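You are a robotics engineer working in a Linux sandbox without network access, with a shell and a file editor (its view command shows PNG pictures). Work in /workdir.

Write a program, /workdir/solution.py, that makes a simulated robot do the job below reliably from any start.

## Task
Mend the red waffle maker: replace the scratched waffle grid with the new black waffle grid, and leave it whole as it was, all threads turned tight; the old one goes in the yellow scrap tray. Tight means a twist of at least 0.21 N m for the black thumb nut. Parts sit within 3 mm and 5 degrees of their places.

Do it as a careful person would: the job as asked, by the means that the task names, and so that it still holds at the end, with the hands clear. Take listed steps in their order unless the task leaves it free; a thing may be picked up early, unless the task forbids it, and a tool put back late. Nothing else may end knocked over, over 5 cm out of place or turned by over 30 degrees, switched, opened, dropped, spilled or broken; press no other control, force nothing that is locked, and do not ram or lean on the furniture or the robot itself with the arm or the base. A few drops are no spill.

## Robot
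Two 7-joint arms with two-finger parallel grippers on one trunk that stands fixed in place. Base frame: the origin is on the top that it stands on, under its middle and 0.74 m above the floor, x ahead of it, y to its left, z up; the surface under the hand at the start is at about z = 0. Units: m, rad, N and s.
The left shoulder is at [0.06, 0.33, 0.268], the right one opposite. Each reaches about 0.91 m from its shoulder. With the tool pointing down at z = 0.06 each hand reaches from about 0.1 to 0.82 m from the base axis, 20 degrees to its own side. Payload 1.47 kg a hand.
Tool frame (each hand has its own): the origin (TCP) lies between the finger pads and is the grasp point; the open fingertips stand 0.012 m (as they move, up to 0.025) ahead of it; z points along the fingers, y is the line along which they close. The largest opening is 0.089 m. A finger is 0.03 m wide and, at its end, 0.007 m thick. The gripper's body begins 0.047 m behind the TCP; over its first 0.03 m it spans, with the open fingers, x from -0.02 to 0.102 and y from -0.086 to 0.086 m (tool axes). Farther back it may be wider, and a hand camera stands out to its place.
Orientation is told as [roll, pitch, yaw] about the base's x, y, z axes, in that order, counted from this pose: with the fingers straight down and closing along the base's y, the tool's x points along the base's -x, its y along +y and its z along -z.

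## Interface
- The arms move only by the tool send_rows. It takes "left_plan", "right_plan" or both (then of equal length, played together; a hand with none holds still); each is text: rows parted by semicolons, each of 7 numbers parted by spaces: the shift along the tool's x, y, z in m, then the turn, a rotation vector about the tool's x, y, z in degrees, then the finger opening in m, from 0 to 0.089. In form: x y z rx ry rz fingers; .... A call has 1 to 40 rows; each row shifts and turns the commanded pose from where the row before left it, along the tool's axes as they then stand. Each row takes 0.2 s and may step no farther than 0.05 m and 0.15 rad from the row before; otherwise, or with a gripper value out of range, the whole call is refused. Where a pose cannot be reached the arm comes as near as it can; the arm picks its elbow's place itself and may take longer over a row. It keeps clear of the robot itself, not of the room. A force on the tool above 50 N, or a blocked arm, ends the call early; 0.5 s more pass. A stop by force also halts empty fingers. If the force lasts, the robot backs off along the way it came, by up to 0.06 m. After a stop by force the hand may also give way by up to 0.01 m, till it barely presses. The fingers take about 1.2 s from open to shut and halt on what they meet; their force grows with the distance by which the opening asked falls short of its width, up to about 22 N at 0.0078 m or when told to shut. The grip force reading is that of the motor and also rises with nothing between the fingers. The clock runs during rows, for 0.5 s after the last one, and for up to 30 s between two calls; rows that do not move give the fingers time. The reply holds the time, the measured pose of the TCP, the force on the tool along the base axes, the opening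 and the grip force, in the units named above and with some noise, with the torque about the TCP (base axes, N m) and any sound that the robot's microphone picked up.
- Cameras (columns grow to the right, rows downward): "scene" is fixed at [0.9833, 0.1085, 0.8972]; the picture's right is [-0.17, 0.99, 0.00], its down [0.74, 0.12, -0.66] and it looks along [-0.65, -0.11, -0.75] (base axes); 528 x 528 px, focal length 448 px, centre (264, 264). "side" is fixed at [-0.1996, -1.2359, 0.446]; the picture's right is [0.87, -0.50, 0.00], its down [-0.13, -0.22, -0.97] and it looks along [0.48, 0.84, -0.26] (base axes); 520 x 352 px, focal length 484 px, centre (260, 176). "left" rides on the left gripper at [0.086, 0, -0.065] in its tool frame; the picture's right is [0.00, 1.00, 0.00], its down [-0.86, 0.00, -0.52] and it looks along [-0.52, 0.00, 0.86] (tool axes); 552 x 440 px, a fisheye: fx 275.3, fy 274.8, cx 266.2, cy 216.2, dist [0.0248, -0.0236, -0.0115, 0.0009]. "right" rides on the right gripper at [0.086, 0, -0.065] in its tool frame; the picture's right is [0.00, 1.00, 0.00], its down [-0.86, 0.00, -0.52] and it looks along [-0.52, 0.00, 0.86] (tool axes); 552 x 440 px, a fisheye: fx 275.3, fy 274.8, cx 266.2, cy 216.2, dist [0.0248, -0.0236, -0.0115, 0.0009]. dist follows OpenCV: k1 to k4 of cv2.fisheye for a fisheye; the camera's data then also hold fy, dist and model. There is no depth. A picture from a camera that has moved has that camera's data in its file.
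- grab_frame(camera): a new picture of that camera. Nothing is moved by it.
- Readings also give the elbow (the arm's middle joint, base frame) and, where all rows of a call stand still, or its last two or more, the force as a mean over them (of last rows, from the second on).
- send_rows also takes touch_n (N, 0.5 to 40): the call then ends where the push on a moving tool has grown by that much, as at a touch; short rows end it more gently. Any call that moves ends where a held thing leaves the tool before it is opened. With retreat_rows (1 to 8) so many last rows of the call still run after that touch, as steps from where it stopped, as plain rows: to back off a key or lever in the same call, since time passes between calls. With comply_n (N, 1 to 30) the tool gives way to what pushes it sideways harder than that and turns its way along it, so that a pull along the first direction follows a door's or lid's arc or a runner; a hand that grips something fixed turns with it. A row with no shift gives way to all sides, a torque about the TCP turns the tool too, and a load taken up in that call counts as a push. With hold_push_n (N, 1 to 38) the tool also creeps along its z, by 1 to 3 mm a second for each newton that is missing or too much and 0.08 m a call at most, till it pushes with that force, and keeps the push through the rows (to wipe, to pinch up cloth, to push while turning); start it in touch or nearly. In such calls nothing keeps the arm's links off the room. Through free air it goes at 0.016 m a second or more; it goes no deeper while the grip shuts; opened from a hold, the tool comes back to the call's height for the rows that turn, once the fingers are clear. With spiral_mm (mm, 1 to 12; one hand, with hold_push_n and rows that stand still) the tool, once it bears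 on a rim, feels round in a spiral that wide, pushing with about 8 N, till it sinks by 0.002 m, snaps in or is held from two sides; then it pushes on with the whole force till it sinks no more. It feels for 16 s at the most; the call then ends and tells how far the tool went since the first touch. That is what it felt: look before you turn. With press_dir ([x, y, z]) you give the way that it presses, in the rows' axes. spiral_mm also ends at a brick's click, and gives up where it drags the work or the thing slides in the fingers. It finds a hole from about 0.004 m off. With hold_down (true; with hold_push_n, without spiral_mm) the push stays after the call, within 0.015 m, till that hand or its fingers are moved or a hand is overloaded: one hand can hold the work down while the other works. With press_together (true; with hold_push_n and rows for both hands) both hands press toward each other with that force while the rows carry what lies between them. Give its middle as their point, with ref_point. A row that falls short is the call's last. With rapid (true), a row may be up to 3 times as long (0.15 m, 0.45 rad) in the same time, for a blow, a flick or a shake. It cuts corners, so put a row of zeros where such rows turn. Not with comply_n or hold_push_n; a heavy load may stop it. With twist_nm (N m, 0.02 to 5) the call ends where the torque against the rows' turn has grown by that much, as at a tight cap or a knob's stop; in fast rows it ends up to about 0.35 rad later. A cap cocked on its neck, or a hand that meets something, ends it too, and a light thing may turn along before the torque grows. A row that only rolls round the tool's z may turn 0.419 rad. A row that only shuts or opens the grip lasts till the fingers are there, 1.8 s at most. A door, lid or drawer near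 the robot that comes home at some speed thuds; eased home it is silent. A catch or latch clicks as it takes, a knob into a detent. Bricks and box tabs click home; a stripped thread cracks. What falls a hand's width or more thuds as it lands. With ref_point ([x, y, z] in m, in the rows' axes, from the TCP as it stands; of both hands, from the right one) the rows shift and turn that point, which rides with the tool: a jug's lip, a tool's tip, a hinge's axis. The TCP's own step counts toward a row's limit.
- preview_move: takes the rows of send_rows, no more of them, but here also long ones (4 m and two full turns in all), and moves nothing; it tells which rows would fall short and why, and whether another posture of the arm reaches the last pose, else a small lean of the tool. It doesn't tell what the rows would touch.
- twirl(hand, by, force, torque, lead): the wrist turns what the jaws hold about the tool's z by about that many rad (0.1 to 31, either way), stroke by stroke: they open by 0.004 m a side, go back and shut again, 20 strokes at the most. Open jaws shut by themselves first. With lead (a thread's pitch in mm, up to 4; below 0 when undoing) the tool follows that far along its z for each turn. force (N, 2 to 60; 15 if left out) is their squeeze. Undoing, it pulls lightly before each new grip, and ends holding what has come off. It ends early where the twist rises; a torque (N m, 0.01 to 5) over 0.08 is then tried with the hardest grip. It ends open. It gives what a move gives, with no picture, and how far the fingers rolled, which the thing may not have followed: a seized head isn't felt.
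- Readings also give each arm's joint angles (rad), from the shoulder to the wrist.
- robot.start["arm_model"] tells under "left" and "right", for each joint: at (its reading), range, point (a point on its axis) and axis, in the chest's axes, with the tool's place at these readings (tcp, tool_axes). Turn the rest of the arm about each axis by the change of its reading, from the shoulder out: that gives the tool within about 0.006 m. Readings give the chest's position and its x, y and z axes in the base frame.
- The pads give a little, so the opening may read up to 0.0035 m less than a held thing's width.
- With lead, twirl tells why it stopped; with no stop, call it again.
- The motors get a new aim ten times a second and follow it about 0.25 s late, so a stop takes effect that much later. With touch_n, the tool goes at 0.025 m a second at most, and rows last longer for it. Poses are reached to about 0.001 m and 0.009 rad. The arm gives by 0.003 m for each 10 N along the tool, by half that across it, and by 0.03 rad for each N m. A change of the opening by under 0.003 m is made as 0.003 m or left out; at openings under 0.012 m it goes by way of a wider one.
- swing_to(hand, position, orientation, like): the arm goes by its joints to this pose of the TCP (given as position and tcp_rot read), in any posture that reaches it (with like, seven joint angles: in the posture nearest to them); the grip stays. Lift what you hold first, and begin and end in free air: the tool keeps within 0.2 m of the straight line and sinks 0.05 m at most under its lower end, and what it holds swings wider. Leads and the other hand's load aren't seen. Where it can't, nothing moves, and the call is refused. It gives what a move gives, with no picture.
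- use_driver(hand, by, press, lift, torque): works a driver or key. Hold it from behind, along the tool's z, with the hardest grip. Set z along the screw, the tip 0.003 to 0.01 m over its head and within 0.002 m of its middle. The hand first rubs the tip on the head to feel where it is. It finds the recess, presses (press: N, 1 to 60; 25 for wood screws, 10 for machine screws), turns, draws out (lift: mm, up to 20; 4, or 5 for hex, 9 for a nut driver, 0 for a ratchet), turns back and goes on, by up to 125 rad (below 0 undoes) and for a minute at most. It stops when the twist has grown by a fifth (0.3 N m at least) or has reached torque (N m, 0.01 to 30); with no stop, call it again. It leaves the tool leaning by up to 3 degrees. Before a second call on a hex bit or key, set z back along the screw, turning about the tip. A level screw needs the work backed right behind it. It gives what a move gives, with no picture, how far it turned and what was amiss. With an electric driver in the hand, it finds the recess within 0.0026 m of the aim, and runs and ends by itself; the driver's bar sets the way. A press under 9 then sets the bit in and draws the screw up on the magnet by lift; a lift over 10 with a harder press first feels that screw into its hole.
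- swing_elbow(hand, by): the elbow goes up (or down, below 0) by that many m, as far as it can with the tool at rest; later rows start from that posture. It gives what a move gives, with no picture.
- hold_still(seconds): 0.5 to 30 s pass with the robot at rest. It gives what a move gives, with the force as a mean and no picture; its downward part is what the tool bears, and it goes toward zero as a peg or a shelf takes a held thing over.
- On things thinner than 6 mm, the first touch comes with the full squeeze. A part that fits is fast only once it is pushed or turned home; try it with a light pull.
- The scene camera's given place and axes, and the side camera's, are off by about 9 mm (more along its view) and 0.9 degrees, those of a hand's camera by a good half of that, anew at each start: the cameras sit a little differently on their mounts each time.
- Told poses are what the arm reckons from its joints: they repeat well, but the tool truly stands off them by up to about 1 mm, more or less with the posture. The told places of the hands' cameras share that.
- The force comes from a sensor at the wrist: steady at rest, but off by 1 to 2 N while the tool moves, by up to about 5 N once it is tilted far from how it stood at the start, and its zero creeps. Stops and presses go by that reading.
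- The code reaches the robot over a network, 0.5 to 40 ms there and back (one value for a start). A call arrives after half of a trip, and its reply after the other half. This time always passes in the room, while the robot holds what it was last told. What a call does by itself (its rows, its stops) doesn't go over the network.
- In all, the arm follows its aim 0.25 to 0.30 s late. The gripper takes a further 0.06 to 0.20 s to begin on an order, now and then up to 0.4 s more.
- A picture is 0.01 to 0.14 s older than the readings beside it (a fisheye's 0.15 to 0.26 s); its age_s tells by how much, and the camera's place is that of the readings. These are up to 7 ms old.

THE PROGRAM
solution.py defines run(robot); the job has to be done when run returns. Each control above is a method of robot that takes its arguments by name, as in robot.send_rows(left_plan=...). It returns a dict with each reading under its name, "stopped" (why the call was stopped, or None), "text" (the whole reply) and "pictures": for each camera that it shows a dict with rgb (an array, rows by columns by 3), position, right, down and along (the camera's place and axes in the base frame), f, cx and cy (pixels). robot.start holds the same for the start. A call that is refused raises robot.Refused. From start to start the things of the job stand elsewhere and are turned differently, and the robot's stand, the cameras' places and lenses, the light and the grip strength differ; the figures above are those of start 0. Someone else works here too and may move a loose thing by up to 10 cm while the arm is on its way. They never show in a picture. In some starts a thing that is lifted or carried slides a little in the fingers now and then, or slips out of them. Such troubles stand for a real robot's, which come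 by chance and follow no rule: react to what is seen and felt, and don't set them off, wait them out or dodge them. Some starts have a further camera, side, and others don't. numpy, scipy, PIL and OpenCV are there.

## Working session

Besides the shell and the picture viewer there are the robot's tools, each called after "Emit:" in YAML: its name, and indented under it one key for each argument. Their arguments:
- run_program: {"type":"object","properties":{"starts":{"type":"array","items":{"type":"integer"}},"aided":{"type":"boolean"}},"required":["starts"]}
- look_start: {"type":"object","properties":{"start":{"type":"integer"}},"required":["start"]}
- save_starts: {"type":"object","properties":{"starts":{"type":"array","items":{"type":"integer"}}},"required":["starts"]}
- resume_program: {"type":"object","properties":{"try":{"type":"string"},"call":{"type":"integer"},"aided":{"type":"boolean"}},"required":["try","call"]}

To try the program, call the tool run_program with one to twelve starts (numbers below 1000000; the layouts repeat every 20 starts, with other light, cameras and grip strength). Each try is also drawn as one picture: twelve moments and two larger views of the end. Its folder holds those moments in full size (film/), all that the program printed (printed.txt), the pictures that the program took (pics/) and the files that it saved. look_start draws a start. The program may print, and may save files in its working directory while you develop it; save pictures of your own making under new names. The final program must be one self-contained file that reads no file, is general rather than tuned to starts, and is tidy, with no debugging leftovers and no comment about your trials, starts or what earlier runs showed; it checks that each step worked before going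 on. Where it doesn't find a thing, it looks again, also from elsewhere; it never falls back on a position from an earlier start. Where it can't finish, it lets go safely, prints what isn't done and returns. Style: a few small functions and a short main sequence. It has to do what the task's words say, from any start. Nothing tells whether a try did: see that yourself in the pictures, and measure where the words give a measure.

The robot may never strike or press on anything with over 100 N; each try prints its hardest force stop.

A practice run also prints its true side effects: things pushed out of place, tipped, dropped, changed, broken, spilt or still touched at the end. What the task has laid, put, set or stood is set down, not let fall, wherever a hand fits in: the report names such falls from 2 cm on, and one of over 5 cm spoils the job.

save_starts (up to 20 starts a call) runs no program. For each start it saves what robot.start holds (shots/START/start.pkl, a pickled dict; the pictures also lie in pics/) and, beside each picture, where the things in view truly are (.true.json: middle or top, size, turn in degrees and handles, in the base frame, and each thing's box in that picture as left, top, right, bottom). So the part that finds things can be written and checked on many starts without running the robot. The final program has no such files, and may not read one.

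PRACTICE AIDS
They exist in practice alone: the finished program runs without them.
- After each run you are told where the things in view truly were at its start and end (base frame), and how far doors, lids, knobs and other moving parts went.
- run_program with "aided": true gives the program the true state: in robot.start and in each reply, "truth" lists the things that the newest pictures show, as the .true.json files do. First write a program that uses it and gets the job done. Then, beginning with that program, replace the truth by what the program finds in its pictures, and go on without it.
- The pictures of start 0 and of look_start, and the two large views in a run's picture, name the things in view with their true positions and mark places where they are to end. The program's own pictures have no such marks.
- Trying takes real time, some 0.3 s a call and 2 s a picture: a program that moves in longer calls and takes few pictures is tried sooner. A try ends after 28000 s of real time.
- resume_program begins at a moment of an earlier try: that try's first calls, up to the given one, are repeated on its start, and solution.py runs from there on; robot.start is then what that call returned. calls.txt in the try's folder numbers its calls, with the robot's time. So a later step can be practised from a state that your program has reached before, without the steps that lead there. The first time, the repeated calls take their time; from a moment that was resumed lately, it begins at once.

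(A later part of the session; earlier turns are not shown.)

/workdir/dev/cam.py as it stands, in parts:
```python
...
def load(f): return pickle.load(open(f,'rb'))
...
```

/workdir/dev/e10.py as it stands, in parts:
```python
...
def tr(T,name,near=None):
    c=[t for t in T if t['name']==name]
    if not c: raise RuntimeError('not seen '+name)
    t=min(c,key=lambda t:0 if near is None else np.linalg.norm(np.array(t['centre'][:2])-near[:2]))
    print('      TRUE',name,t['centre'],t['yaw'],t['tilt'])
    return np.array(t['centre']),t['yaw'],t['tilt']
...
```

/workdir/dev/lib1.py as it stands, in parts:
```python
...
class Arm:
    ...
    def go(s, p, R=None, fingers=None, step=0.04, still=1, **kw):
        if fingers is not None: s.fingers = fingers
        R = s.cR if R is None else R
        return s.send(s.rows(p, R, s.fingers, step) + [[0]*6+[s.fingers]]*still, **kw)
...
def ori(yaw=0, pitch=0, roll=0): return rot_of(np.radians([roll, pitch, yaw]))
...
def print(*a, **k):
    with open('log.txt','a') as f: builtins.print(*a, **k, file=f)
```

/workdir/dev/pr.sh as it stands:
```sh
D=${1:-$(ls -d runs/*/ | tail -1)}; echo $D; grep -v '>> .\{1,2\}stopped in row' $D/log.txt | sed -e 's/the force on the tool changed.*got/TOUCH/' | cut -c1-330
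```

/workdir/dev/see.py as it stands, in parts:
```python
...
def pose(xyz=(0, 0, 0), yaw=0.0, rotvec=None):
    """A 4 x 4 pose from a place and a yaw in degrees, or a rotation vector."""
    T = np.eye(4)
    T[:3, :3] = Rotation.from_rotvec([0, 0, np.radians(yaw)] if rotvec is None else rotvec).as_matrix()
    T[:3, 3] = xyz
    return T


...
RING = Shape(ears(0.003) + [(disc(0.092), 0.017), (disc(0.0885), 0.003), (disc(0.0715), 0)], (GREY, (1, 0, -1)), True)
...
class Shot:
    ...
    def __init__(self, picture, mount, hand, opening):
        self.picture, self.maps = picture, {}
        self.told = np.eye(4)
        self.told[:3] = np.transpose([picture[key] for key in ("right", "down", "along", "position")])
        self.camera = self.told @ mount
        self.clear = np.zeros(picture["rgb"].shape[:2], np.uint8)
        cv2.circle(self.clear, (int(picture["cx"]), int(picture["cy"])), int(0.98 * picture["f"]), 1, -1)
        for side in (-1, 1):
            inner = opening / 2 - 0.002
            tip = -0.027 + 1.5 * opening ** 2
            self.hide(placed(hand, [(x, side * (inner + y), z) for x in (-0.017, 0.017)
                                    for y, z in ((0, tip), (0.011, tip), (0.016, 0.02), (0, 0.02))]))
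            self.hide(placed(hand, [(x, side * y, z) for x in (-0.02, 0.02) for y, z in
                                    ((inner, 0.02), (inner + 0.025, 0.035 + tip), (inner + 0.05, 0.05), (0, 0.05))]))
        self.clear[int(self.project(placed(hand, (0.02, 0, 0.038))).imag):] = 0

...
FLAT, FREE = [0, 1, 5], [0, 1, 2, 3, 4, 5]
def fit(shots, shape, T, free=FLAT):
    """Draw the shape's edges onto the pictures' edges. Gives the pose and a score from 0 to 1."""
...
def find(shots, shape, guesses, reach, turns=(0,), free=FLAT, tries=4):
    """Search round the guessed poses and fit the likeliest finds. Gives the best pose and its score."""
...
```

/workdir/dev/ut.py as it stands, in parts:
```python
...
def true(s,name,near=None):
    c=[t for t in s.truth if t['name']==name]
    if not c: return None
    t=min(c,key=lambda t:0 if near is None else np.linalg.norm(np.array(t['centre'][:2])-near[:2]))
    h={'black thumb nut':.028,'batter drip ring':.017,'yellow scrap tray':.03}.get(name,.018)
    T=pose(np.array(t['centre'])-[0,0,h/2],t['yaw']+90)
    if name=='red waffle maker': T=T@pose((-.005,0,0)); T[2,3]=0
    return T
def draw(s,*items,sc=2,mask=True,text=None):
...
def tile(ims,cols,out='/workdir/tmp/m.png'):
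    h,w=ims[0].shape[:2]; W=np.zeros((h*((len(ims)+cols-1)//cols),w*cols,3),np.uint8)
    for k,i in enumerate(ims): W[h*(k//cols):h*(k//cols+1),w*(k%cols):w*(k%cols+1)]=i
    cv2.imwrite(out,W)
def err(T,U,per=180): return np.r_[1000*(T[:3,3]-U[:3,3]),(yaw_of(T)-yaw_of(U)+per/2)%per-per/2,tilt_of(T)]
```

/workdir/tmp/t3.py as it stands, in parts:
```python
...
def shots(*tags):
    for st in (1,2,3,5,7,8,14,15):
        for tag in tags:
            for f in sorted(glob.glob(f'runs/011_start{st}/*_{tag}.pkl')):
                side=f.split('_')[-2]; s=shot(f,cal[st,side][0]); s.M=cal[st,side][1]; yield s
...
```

```bash
cd /workdir && for s in 1 3 8 14 15; do sh dev/pr.sh runs/011_start$s | grep -B7 "nuton" | grep -v ">>\|^--" | sed -e 's/ q \[[^]]*\]//' -e 's/ T \[[^]]*\]//' | cut -c1-170; done | grep -v "None $"
```

```text
      TRUE black thumb nut [0.365, 0.109, 0.108] 148.0 0
HELD t=613 nutheld [ 0.5  0.  27.1] 58.0 0 0.028
left t=616.1 [0.3647 0.1103 0.1199] e [-0.1 -0.2  9.9] [-0.23  0.11 89.78] F [0.4 0.6 0.1] op 0.028 28.1 stopped in row 7 (left hand): TOUCH {'touch_n': 3}
left t=633.3 [0.3645 0.1111 0.1197] e [-0.2  0.8 -0.2] [ 0.06  1.38 89.21] F [ 2.4 -3.9  2.5] op 0.028 27.7 None {'hold_push_n': 5, 'spiral_mm': 3}
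      TRUE black thumb nut [0.365, 0.11, 0.093] 147.0 0
HELD t=633 nuton [ 0.5 -0.5 26.7] 57.8 0 0.028
      TRUE black thumb nut [0.366, -0.11, 0.107] -151.0 0
HELD t=812 nutheld [ 1.3 -0.3 28.4] -61.0 0 0.028
right t=814.5 [ 0.3657 -0.112   0.1244] e [ 0.3 -0.5 14.3] [  0.    0.  -90.3] F [-0.4  0.7  0.4] op 0.028 28.4 stopped in row 5 (right hand): TOUCH {'touch_n': 3}
right t=831.9 [ 0.3641 -0.1128  0.1207] e [-1.6 -0.8 -3.7] [ -0.17   0.63 -91.79] F [-0.1  0.9  4.9] op 0.028 27.6 None {'hold_push_n': 5, 'spiral_mm': 3}
      TRUE black thumb nut [0.364, -0.111, 0.093] -154.0 0
HELD t=832 nuton [ 1.5 -0.1 27.7] -62.2 0 0.028
      TRUE black thumb nut [0.366, 0.061, 0.107] 147.0 0
HELD t=586 nutheld [-0.4 -0.4 27.8] 57.0 0 0.0281
left t=589.0 [0.3642 0.0596 0.1203] e [-0.3 -0.1 10.3] [-0.23  0.   90.01] F [-1.1  0.7  0.7] op 0.0281 28.0 stopped in row 7 (left hand): TOUCH {'touch_n': 3}
left t=606.2 [0.3638 0.0609 0.1199] e [-0.4  1.3 -0.4] [-0.52  1.72 89.44] F [-1.  -3.1  4.8] op 0.0281 28.6 None {'hold_push_n': 5, 'spiral_mm': 3}
      TRUE black thumb nut [0.365, 0.06, 0.093] 146.0 0
HELD t=606 nuton [ 0.1 -1.  26.9] 56.6 0 0.0281
      TRUE black thumb nut [0.366, -0.161, 0.107] -151.0 0
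HELD t=781 nutheld [-0.1  0.5 27.9] -61.0 0 0.0281
right t=784.6 [ 0.3645 -0.16    0.1201] e [ 0.1 -0.2  9.9] [  0.17  -0.11 -90.18] F [ 0.8 -0.4  0.6] op 0.0281 27.8 stopped in row 7 (right hand): TOUCH {'touch_n': 3}
right t=795.1 [ 0.3638 -0.16    0.1203] e [-0.7  0.   0.2] [  1.03  -0.52 -90.01] F [ 0.9 -0.3  0.7] op 0.0281 28.3 stopped in row 3 (right hand): it sank and bears again
      TRUE black thumb nut [0.364, -0.16, 0.093] -151.0 1
HELD t=795 nuton [ 0.2 -0.3 27.3] -61.0 1 0.0281
      TRUE black thumb nut [0.365, -0.189, 0.108] -148.0 0
HELD t=600 nutheld [ 0.7 -0.5 26.6] -58.0 0 0.0281
right t=603.0 [ 0.3652 -0.1902  0.1197] e [-0.2  0.5  9.8] [  0.06  -0.11 -89.9 ] F [-0.6 -0.2  1. ] op 0.0281 27.1 stopped in row 7 (right hand): TOUCH {'touch_n': 3}
right t=608.0 [ 0.3652 -0.1904  0.1196] e [ 0.  -0.2 -0.1] [  0.17   0.52 -89.73] F [-0.1  0.2  0.8] op 0.0281 26.9 stopped in row 3 (right hand): it sank and bears again
      TRUE black thumb nut [0.365, -0.19, 0.092] -147.0 0
HELD t=608 nuton [ 0.2 -0.3 27.6] -57.3 0 0.0281
      TRUE black thumb nut [0.365, -0.41, 0.107] -151.0 0
HELD t=772 nutheld [-0.1 -0.2 27.9] -61.0 0 0.0281
right t=774.7 [ 0.365  -0.4105  0.1204] e [-0.1 -0.5 10.4] [  0.     0.17 -89.78] F [-0.4  0.   0.8] op 0.0281 27.0 stopped in row 7 (right hand): TOUCH {'touch_n': 3}
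right t=784.5 [ 0.3645 -0.4099  0.1201] e [-0.5  0.6 -0.3] [  0.8   -0.92 -89.73] F [-0.6 -0.3  0.7] op 0.0281 26.4 stopped in row 3 (right hand): it sank and bears again
      TRUE black thumb nut [0.365, -0.41, 0.093] -152.0 0
HELD t=784 nuton [ 0.3  0.1 27.1] -62.3 0 0.0281
left t=598.2 [0.3649 0.161  0.1199] e [-0.   0.1  9.8] [-0.29  0.   90.07] F [0.6 0.3 0.7] op 0.028 28.3 stopped in row 8 (left hand): TOUCH {'touch_n': 3}
left t=611.1 [0.3653 0.1605 0.1198] e [ 0.4 -0.5 -0.1] [-0.11 -0.57 90.58] F [-0.1  0.5  1.3] op 0.028 28.1 stopped in row 3 (left hand): it sank and bears again, or is h
      TRUE black thumb nut [0.365, 0.16, 0.093] 150.0 0
HELD t=611 nuton [ 0.8  0.4 26.8] 59.4 0 0.028
right t=795.1 [ 0.3648 -0.0606  0.1207] e [-0.3 -0.1 10.5] [ -0.11  -0.06 -90.01] F [-0.5  0.4  0.4] op 0.0272 27.6 stopped in row 7 (right hand): TOUCH {'touch_n': 3}
right t=801.0 [ 0.3647 -0.0608  0.1207] e [-0.1 -0.2  0. ] [  0.11   0.29 -90.01] F [0.7 0.6 0.6] op 0.0272 28.4 stopped in row 3 (right hand): it sank and bears again, o
      TRUE black thumb nut [0.365, -0.06, 0.092] -164.0 0
HELD t=801 nuton [ 0.7  0.2 28.7] -74.0 0 0.0272
      TRUE black thumb nut [0.316, 0.159, 0.109] -45.0 0
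HELD t=647 nutheld [-0.7  0.1 25.9] 45.0 0 0.0268
right t=649.8 [0.3153 0.1613 0.1225] e [ 0.4  0.5 12.6] [  0.29  -0.11 -90.24] F [-0.5 -0.7  0.4] op 0.0268 27.8 stopped in row 6 (right hand): TOUCH {'touch_n': 3}
right t=655.0 [0.3146 0.1607 0.1185] e [-0.7 -0.6 -4. ] [  0.    -0.92 -89.73] F [-0.7 -0.5  0.7] op 0.0268 27.8 stopped in row 3 (right hand): it sank and bears again, o
      TRUE black thumb nut [0.315, 0.16, 0.092] -45.0 0
HELD t=655 nuton [-0.3  0.4 26.5] 44.7 0 0.0268
      TRUE black thumb nut [0.314, -0.06, 0.107] 147.0 0
HELD t=871 nutheld [-0.2  0.1 27. ] 57.0 0 0.0281
left t=874.1 [ 0.3149 -0.0603  0.1199] e [ 0.  -0.   9.9] [-0.    0.11 89.9 ] F [-0.5  0.3  0.7] op 0.0281 28.2 stopped in row 8 (left hand): TOUCH {'touch_n': 3}
left t=884.5 [ 0.3148 -0.0557  0.1198] e [-0.1  4.6 -0.1] [ 0.11  0.52 88.29] F [-0.4 -0.6  0.9] op 0.0276 27.5 stopped in row 3 (left hand): it sank and bears again, or 
      TRUE black thumb nut [0.315, -0.058, 0.093] 139.0 9
HELD t=884 nuton [ 2.1 -0.3 26.8] 50.7 9 0.0276
```

```bash
cd /workdir && python - <<'E'
import json,glob,pickle,numpy as np
for s in range(20):
    th={}
    for f in glob.glob(f'shots/{s}/pics/*.true.json'):
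        for t in json.load(open(f))['things']:
            if 'centre' in t: th.setdefault(t['name'],{})[tuple(t['centre'])]=t
    g=lambda n:list(th[n].values())[0]
    c=np.array(g('scratched waffle grid')['centre'][:2]); n=g('black waffle grid'); tr=g('yellow scrap tray'); lf=g('waffle maker leaflet')
    L,R=np.array([.06,.33]),np.array([.06,-.33]); d=lambda a,b:round(float(np.linalg.norm(np.array(a[:2])-b)),2)
    print(s,c,'new',(np.array(n['centre'][:2])-c).round(2),n['yaw'],'L',d(n['centre'],L),d(c,L),'R',d(n['centre'],R),d(c,R),'tray',d(tr['centre'],R),'leaf',(np.array(lf['centre'][:2])-c).round(2),lf['yaw'])
print(g('red waffle maker lid'),lf)
for f in sorted(glob.glob('runs/011_start2/*ring[tng]*.pkl')):
    p=pickle.load(open(f,'rb')); print(f,p['tcp'],[t['centre'] for t in p['truth'] if 'ring' in t['name']])
E
```

```text
0 [0.365 0.   ] new [0.02 0.38] -170.0 L 0.32 0.45 R 0.78 0.45 tray 0.22 leaf [ 0.25 -0.24] -88.0
1 [0.365 0.   ] new [-0.1   0.33] -42.0 L 0.21 0.45 R 0.69 0.45 tray 0.21 leaf [ 0.21 -0.38] -91.0
2 [0.365 0.   ] new [-0.12  0.35] 108.0 L 0.19 0.45 R 0.7 0.45 tray 0.27 leaf [ 0.26 -0.37] -91.0
3 [ 0.365 -0.05 ] new [0.02 0.34] -40.0 L 0.33 0.49 R 0.7 0.41 tray 0.23 leaf [ 0.26 -0.28] -92.0
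4 [0.365 0.05 ] new [-0.01  0.31] 165.0 L 0.3 0.41 R 0.75 0.49 tray 0.24 leaf [ 0.21 -0.37] -88.0
5 [ 0.365 -0.1  ] new [-0.03  0.33] -111.0 L 0.29 0.53 R 0.62 0.38 tray 0.31 leaf [ 0.25 -0.34] -91.0
6 [ 0.365 -0.2  ] new [-0.12  0.34] -48.0 L 0.26 0.61 R 0.51 0.33 tray 0.34 leaf [ 0.25 -0.26] -91.0
7 [ 0.315 -0.25 ] new [-0.12  0.36] 11.0 L 0.26 0.63 R 0.46 0.27 tray 0.26 leaf [ 0.25 -0.34] -89.0
8 [ 0.365 -0.3  ] new [-0.15  0.32] -76.0 L 0.34 0.7 R 0.39 0.31 tray 0.32 leaf [ 0.23 -0.37] -92.0
9 [0.315 0.   ] new [0.03 0.31] 60.0 L 0.29 0.42 R 0.7 0.42 tray 0.21 leaf [ 0.26 -0.33] -88.0
10 [0.365 0.   ] new [-0.05  0.36] -91.0 L 0.25 0.45 R 0.73 0.45 tray 0.24 leaf [ 0.25 -0.38] -90.0
11 [ 0.315 -0.05 ] new [-0.06  0.37] -108.0 L 0.19 0.46 R 0.68 0.38 tray 0.27 leaf [ 0.25 -0.33] -90.0
12 [0.365 0.   ] new [-0.09  0.39] 28.0 L 0.22 0.45 R 0.75 0.45 tray 0.24 leaf [ 0.21 -0.37] -85.0Traceback (most recent call last):
  File "<stdin>", line 8, in <module>
  File "<stdin>", line 7, in <lambda>
KeyError: 'waffle maker leaflet'
```

```bash
cd /workdir && python - <<'E'
import json,glob,pickle,numpy as np
for t in json.load(open('shots/0/pics/000_scene.true.json'))['things']:
    if 'maker lid' in t['name']: print(t)
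for f in sorted(glob.glob('runs/011_start2/*ring[tng]*.pkl')):
    p=pickle.load(open(f,'rb')); print(f,p['tcp'],[t['centre'] for t in p['truth'] if 'ring' in t['name']])
E
cat > dev/e11.py <<'E'
exec_src=None
def run(robot):
    A=Arm(robot,'left'); A.go([.36,.4,.2],ori(90),still=2); A.go([.36,.4,.2],ori(150),still=2)
    shown=set()
    for z in (.034,.14,.2,.26):
      for r in (.12,.14,.16,.18,.2,.23,.68,.70,.72,.74):
        out=[]
        for yaw in (0,20,60,120,180,240,300,340):
            d=A.cR.T@(np.array([.06+r,.33,z])-A.cp)
            rep=robot.preview_move(left_plan='%f %f %f 0 0 %f 0.027'%(*d,-(yaw-150)))
            t=rep['text']; key=''.join(c for c in t if not c.isdigit() and c not in '-.')[:70]
            if key not in shown: shown.add(key); print(z,r,yaw,{k:v for k,v in rep.items() if k not in('pictures','truth')})
            out.append(str(sorted(shown).index(key))+':'+t[:22].replace('\n',' '))
        print(z,r,out)
E
cat dev/lib1.py dev/e11.py > solution.py
```

```text
{'name': 'red waffle maker lid', 'centre': [0.52, 0.0, 0.206], 'handles': [[0.567, 0.0, 0.319]], 'moves': 'turns', 'axis': [0.0, 1.0, 0.0], 'pivot': [0.476, 0.0, 0.101], 'now': 112.0, 'shut_open': [0.0, 112.0], 'box': [209, 289, 294, 330]}
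runs/011_start2/p024_left_ringgrip.pkl [ 2.756e-01 -1.000e-04  9.890e-02] [[0.365, 0.0, 0.077]]
runs/011_start2/p049_left_ringtable.pkl [0.6159 0.2796 0.169 ] [[0.614, 0.28, 0.009]]
runs/011_start2/p050_left_ringnear.pkl [0.5233 0.2798 0.1   ] [[0.614, 0.28, 0.009]]
runs/011_start2/p051_left_ringgrip.pkl [0.5233 0.2801 0.0263] [[0.648, 0.201, 0.009]]
```

Emit:
run_program:
  starts: [0]
  aided: true

```text
start 0: the program ran to its end; ended at 15 s after 322 calls; force stops 0; side effects: none; picture: runs/012_start0/film.png
truly, at the start (base frame, m): black waffle grid middle [0.381, 0.38, 0.009], turned -170.0 degrees; batter drip ring middle [0.365, 0.0, 0.077], turned -90.0 degrees; black thumb nut middle [0.365, 0.11, 0.085], turned -90.0 degrees; black thumb nut middle [0.365, -0.11, 0.085], turned -90.0 degrees; scratched waffle grid middle [0.365, 0.0, 0.071], turned -90.0 degrees; scrap top [0.282, -0.316, 0.004], turned -105.0 degrees; red waffle maker lid middle [0.52, 0.0, 0.206], turned to 112.0 degrees (shut 0.0, open 112.0); waffle maker leaflet middle [0.617, -0.237, 0.133], turned -88.0 degrees; red waffle maker middle [0.37, 0.0, 0.055], turned -90.0 degrees; yellow scrap tray middle [0.282, -0.316, 0.015], turned -105.0 degrees
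truly, at the end (base frame, m): black waffle grid middle [0.381, 0.38, 0.009], turned -170.0 degrees; batter drip ring middle [0.365, 0.0, 0.077], turned -90.0 degrees; black thumb nut middle [0.365, 0.11, 0.085], turned -90.0 degrees; black thumb nut middle [0.365, -0.11, 0.085], turned -90.0 degrees; scratched waffle grid middle [0.365, 0.0, 0.071], turned -90.0 degrees; scrap top [0.282, -0.316, 0.004], turned -105.0 degrees; red waffle maker lid middle [0.52, 0.0, 0.206], turned to 112.0 degrees (shut 0.0, open 112.0); waffle maker leaflet middle [0.617, -0.237, 0.133], turned -88.0 degrees; strawberry pan middle [0.295, 0.631, 0.03], turned -90.0 degrees; red waffle maker middle [0.37, 0.0, 0.055], turned -90.0 degrees; topping lid middle [0.44, 0.631, 0.013], turned -90.0 degrees; chocolate chip pan middle [0.295, 0.723, 0.03], turned -90.0 degrees; yellow scrap tray middle [0.282, -0.316, 0.015], turned -105.0 degrees; topping lid middle [0.44, 0.723, 0.013], turned -90.0 degrees
truly, parts that move: red waffle maker lid turns from 0 (shut) to 112 (open) degrees: 112 at the start, 112 to 112 on the way, 112 at the end
```

```bash
cd /workdir && cut -c1-700 $(ls -d runs/*/ | tail -1)log.txt | grep "{" 
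```

```text
0.034 0.12 0 {'stopped': None, 'text': "left hand would fall short: row 1 (row 1: the arm would meet the robot's body; short by 0.056 m and 0.559 rad; no clear posture reaches the last pose from here)", 'left hand would fall short': "row 1 (row 1: the arm would meet the robot's body; short by 0.056 m and 0.559 rad; no clear posture reaches the last pose from here)"}
0.034 0.12 20 {'stopped': None, 'text': 'left hand would fall short: row 1 (row 1: joint 2, 4 at its end (1 is at the shoulder); short by 0.055 m and 0.471 rad; no clear posture reaches the last pose from here; it does with the tool turned by [0.227, 0.471, 0.0] rad about the base axes)', 'left hand would fall short': 'row 1 (row 1: joint 2, 4 at its end (1 is at the shoulder); short by 0.055 m and 0.471 rad; no clear posture reaches the last pose from here; it does with the tool turned by [0.227, 0.471, 0.0] rad about the base axes)'}
0.034 0.14 340 {'stopped': None, 'text': 'left hand would fall short: row 1 (row 1: joint 2, 4, 7 at its end (1 is at the shoulder); short by 0.037 m and 0.506 rad; no clear posture reaches the last pose from here; it does with the tool turned by [-0.489, 0.175, 0.0] rad about the base axes)', 'left hand would fall short': 'row 1 (row 1: joint 2, 4, 7 at its end (1 is at the shoulder); short by 0.037 m and 0.506 rad; no clear posture reaches the last pose from here; it does with the tool turned by [-0.489, 0.175, 0.0] rad about the base axes)'}
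0.034 0.16 60 {'stopped': None, 'text': 'left hand would fall short: row 1 (row 1: joint 4 at its end (1 is at the shoulder); short by 0.018 m and 0.122 rad; another posture of the arm reaches the last pose)', 'left hand would fall short': 'row 1 (row 1: joint 4 at its end (1 is at the shoulder); short by 0.018 m and 0.122 rad; another posture of the arm reaches the last pose)'}
0.034 0.18 20 {'stopped': None, 'text': 'every row is in reach', 'every row is in reach': ''}
0.034 0.74 20 {'stopped': None, 'text': 'left hand would fall short: row 1 (row 1: the arm is stretched; short by 0.017 m and 0.07 rad; no clear posture reaches the last pose from here; it does with the tool turned by [0.175, -0.489, 0.0] rad about the base axes)', 'left hand would fall short': 'row 1 (row 1: the arm is stretched; short by 0.017 m and 0.07 rad; no clear posture reaches the last pose from here; it does with the tool turned by [0.175, -0.489, 0.0] rad about the base axes)'}
```

```bash
cd /workdir && grep -v "{" $(ls -d runs/*/ | tail -1)log.txt | sed -e "s/'[0-9]*:every row is in reach'/ok/g" -e "s/'[0-9]*:left hand would fall s'/--/g" | cut -c1-200
```

```text
left t=3.6 [0.3603 0.4001 0.2001] e [0.3 0.1 0.1] [ 0.11  0.11 89.9 ] F [-0.1 -0.1 -0.2] T [ 0.02 -0.02  0.  ] op 0.0889 0.1 q [ 0.73 -0.81 -0.82  2.58 -0.59  1.24 -1.27] None 
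left t=6.4 [0.3607 0.4    0.2001] e [0.7 0.  0.1] [  0.11  -0.11 150.  ] F [ 0.2 -0.1  0.1] T [0.02 0.02 0.01] op 0.0889 0.0 q [ 0.49 -0.67 -0.64  2.6  -0.42  1.15 -0.38] None 
0.034 0.12 [--, --, --, --, --, --, --, --]
0.034 0.14 [--, --, --, --, --, --, --, --]
0.034 0.16 [--, --, --, --, --, --, --, --]
0.034 0.18 [--, ok, ok, ok, ok, ok, ok, --]
0.034 0.2 [ok, ok, ok, ok, ok, ok, ok, --]
0.034 0.23 [ok, ok, ok, ok, ok, ok, ok, ok]
0.034 0.68 [ok, ok, ok, ok, ok, ok, ok, ok]
0.034 0.7 [ok, ok, ok, ok, ok, ok, ok, ok]
0.034 0.72 [ok, ok, ok, ok, ok, ok, ok, ok]
0.034 0.74 [--, --, --, --, --, --, --, --]
0.14 0.12 [--, --, --, --, --, --, --, --]
0.14 0.14 [--, --, ok, ok, ok, ok, ok, --]
0.14 0.16 [--, ok, ok, ok, ok, ok, ok, ok]
0.14 0.18 [ok, ok, ok, ok, ok, ok, ok, ok]
0.14 0.2 [ok, ok, ok, ok, ok, ok, ok, ok]
0.14 0.23 [ok, ok, ok, ok, ok, ok, ok, ok]
0.14 0.68 [ok, ok, ok, ok, ok, ok, ok, ok]
0.14 0.7 [ok, ok, ok, ok, ok, ok, ok, ok]
0.14 0.72 [--, --, --, --, --, --, --, --]
0.14 0.74 [--, --, --, --, --, --, --, --]
0.2 0.12 [--, --, --, --, --, --, --, --]
0.2 0.14 [--, --, ok, ok, ok, ok, ok, --]
0.2 0.16 [--, ok, ok, ok, ok, ok, ok, ok]
0.2 0.18 [ok, ok, ok, ok, ok, ok, ok, ok]
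0.2 0.2 [ok, ok, ok, ok, ok, ok, ok, ok]
0.2 0.23 [ok, ok, ok, ok, ok, ok, ok, ok]
0.2 0.68 [ok, ok, ok, ok, ok, ok, ok, ok]
0.2 0.7 [ok, ok, ok, ok, ok, ok, ok, ok]
0.2 0.72 [--, --, --, --, --, --, --, --]
0.2 0.74 [--, --, --, --, --, --, --, --]
0.26 0.12 [ok, ok, ok, ok, ok, ok, ok, ok]
0.26 0.14 [ok, ok, ok, ok, ok, ok, ok, ok]
0.26 0.16 [ok, ok, ok, ok, ok, ok, ok, ok]
0.26 0.18 [ok, ok, ok, ok, ok, ok, ok, ok]
0.26 0.2 [ok, ok, ok, ok, ok, ok, ok, ok]
0.26 0.23 [ok, ok, ok, ok, ok, ok, ok, ok]
0.26 0.68 [ok, ok, ok, ok, ok, ok, ok, ok]
0.26 0.7 [--, --, --, --, --, --, --, --]
0.26 0.72 [--, --, --, --, --, --, --, --]
0.26 0.74 [--, --, --, --, --, --, --, --]
```

```bash
cd /workdir && sed -i 's/int(0.98 \* picture\["f"\])/int(1.03 * picture["f"])/' dev/see.py && cat > tmp/t5.py <<'E'
import sys; sys.path.insert(0,'dev'); sys.path.insert(0,'tmp')
from t3 import *
ims=[]
for s in shots('ringheld','over','ringgrip'):
    if not .002<s.picture['opening']<.01: continue
    U=true(s,'batter drip ring'); T,sc=find([s],RING,[U@pose((0,0,dz)) for dz in (-.005,0,.005)],.006,free=FREE); e=err(T,U)
    T2,_=fit([s],RING,T@pose(yaw=1.2),FREE);T3,_=fit([s],RING,T@pose(yaw=-1.2),FREE)
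    print(s.f[9:],e,round(sc,2),err(T2,U)[3].round(1),err(T3,U)[3].round(1))
    if 'over' in s.f: ims.append(draw(s,(RING,T),sc=1.2))
tile(ims[:6],3)
E
python tmp/t5.py
```

```text
start1/p025_left_ringheld.pkl [ 0.52  0.7   0.33 -0.44  0.32] 0.77 1.4 -0.4
start1/p026_left_ringheld.pkl [-0.13  0.43  0.76  0.04  1.44] 0.78 1.5 0.0
start1/p027_left_ringheld.pkl [-0.87  0.18  0.44  0.04  1.99] 0.79 1.4 0.0
start1/p053_left_ringheld.pkl [-0.16  0.77  0.76 -0.01  1.22] 0.79 1.4 -0.0
start1/p054_left_ringheld.pkl [ 0.83  0.5  -0.61  1.41  0.32] 0.77 1.3 -0.3
start1/p055_left_over.pkl [0.98 0.17 0.15 1.29 0.85] 0.79 1.3 1.3
start1/p024_left_ringgrip.pkl [-0.72  0.3   0.53 -0.82  1.01] 0.69 0.2 -0.9
start1/p052_left_ringgrip.pkl [-0.44  0.31  0.35 -0.03  0.36] 0.73 -0.0 -0.0
start2/p025_left_ringheld.pkl [ 0.59  0.74 -0.25 -0.24  0.57] 0.76 1.3 -0.2
start2/p026_left_ringheld.pkl [0.46 0.35 0.95 0.   1.85] 0.81 1.4 0.0
start2/p027_left_ringheld.pkl [0.09 0.05 0.62 0.11 2.36] 0.76 1.6 0.1
start2/p024_left_ringgrip.pkl [ 0.25  0.01 -0.06 -1.4   0.46] 0.65 -1.4 -1.4
start3/p025_left_ringheld.pkl [ 0.32  0.67 -0.51  0.93  0.75] 0.74 0.9 0.9
start3/p026_left_ringheld.pkl [-0.87  1.19  0.74 -0.38  1.32] 0.83 1.0 -0.4
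start3/p027_left_ringheld.pkl [-1.57  1.02  0.52 -0.2   1.64] 0.79 1.0 -0.2
start3/p052_left_ringheld.pkl [-1.14  0.42  1.55 -0.    1.22] 0.79 1.3 0.0
start3/p053_left_ringheld.pkl [ 0.66  0.84 -0.52 -0.47  0.23] 0.74 0.8 -0.5
start3/p054_left_over.pkl [0.22 1.06 0.06 0.64 0.95] 0.77 0.6 0.6
start3/p024_left_ringgrip.pkl [-0.6   0.88  0.07 -1.49  0.33] 0.69 1.1 -1.5
start3/p051_left_ringgrip.pkl [-0.64  0.65 -0.26  0.47  0.6 ] 0.75 1.9 0.7
start5/p025_left_ringheld.pkl [ 1.52  0.75 -0.63 -0.07  0.81] 0.78 1.3 -0.1
start5/p026_left_ringheld.pkl [ 0.29  0.55  0.39 -0.25  1.32] 0.8 -0.3 -0.3
start5/p027_left_ringheld.pkl [-0.42  0.71  0.92  0.33  2.57] 0.75 0.3 0.3
start5/p052_left_ringheld.pkl [-0.51  0.    0.85 -0.09  1.69] 0.76 1.2 -0.1
start5/p024_left_ringgrip.pkl [ 0.5   0.28 -0.12  0.25  0.51] 0.67 1.7 0.3
start5/p051_left_ringgrip.pkl [0.45 0.55 0.48 0.05 0.39] 0.73 1.3 0.0
start7/p025_left_ringheld.pkl [2.   1.37 0.14 0.19 0.5 ] 0.73 1.6 0.2
start7/p026_left_ringheld.pkl [1.05 0.93 1.62 0.36 1.35] 0.8 1.8 0.4
start7/p027_left_ringheld.pkl [0.45 1.28 1.84 0.6  2.21] 0.78 2.0 0.6
start7/p024_left_ringgrip.pkl [1.03 1.39 0.8  0.2  0.4 ] 0.64 1.9 0.2
start8/p025_right_ringheld.pkl [ 0.44 -0.55  1.73  0.23  0.46] 0.66 0.3 0.3
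start8/p026_right_ringheld.pkl [ 0.23 -1.09  0.99 -0.01  1.45] 0.75 -0.0 -0.0
start8/p027_right_ringheld.pkl [ 0.38 -1.11  1.81  0.17  2.28] 0.8 0.2 0.2
start8/p052_right_ringheld.pkl [-0.02 -0.39  2.15  0.74  1.18] 0.79 0.7 0.7
start8/p053_right_ringheld.pkl [ 0.91 -0.85  0.82  0.47  1.37] 0.76 0.5 0.5
start8/p054_right_over.pkl [-0.   -0.5   2.08  0.7   0.61] 0.72 0.7 0.6
start8/p024_right_ringgrip.pkl [ 0.57 -0.59  0.59  1.34  0.4 ] 0.63 1.4 1.3
start8/p051_right_ringgrip.pkl [ 0.53 -0.74  1.58  0.72  0.23] 0.76 0.7 0.7
start14/p025_left_ringheld.pkl [ 1.33  0.61 -0.08  0.82  0.33] 0.76 1.2 -0.6
start14/p026_left_ringheld.pkl [ 0.73 -0.04 -0.12 -0.59  1.18] 0.77 -0.2 -0.2
start14/p027_left_ringheld.pkl [ 0.26  0.52  0.14 -0.11  1.76] 0.76 1.4 -0.1
start14/p052_left_ringheld.pkl [0.23 0.88 1.37 1.81 1.16] 0.76 1.8 0.2
start14/p053_left_ringheld.pkl [ 0.6   1.26 -0.65  1.79  0.38] 0.74 1.6 0.1
start14/p054_left_over.pkl [ 1.35  1.05 -0.56  1.41  1.18] 0.79 1.4 1.4
start14/p024_left_ringgrip.pkl [0.37 0.27 0.13 1.32 0.27] 0.69 1.4 -0.1
start14/p051_left_ringgrip.pkl [0.65 0.95 0.58 1.01 0.28] 0.71 1.0 -0.6
start15/p025_left_ringheld.pkl [ 0.44  0.38  0.09 -0.    0.4 ] 0.76 1.5 0.0
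start15/p026_left_ringheld.pkl [ 0.44  0.49  0.73 -0.07  1.27] 0.82 1.3 -0.1
start15/p027_left_ringheld.pkl [-0.58  0.29  0.78  0.2   2.49] 0.75 1.5 0.2
start15/p052_left_ringheld.pkl [-0.12 -0.47  0.98  0.03  0.98] 0.78 1.3 0.0
start15/p053_left_ringheld.pkl [ 1.26 -0.46 -0.14 -0.15  0.59] 0.78 1.3 -0.2
start15/p054_left_over.pkl [ 0.64  0.09 -0.09  1.23  1.04] 0.8 1.2 1.2
start15/p024_left_ringgrip.pkl [0.05 0.18 0.25 1.7  0.66] 0.68 1.8 1.8
start15/p051_left_ringgrip.pkl [0.15 0.31 0.84 0.2  0.48] 0.73 1.4 0.2
```

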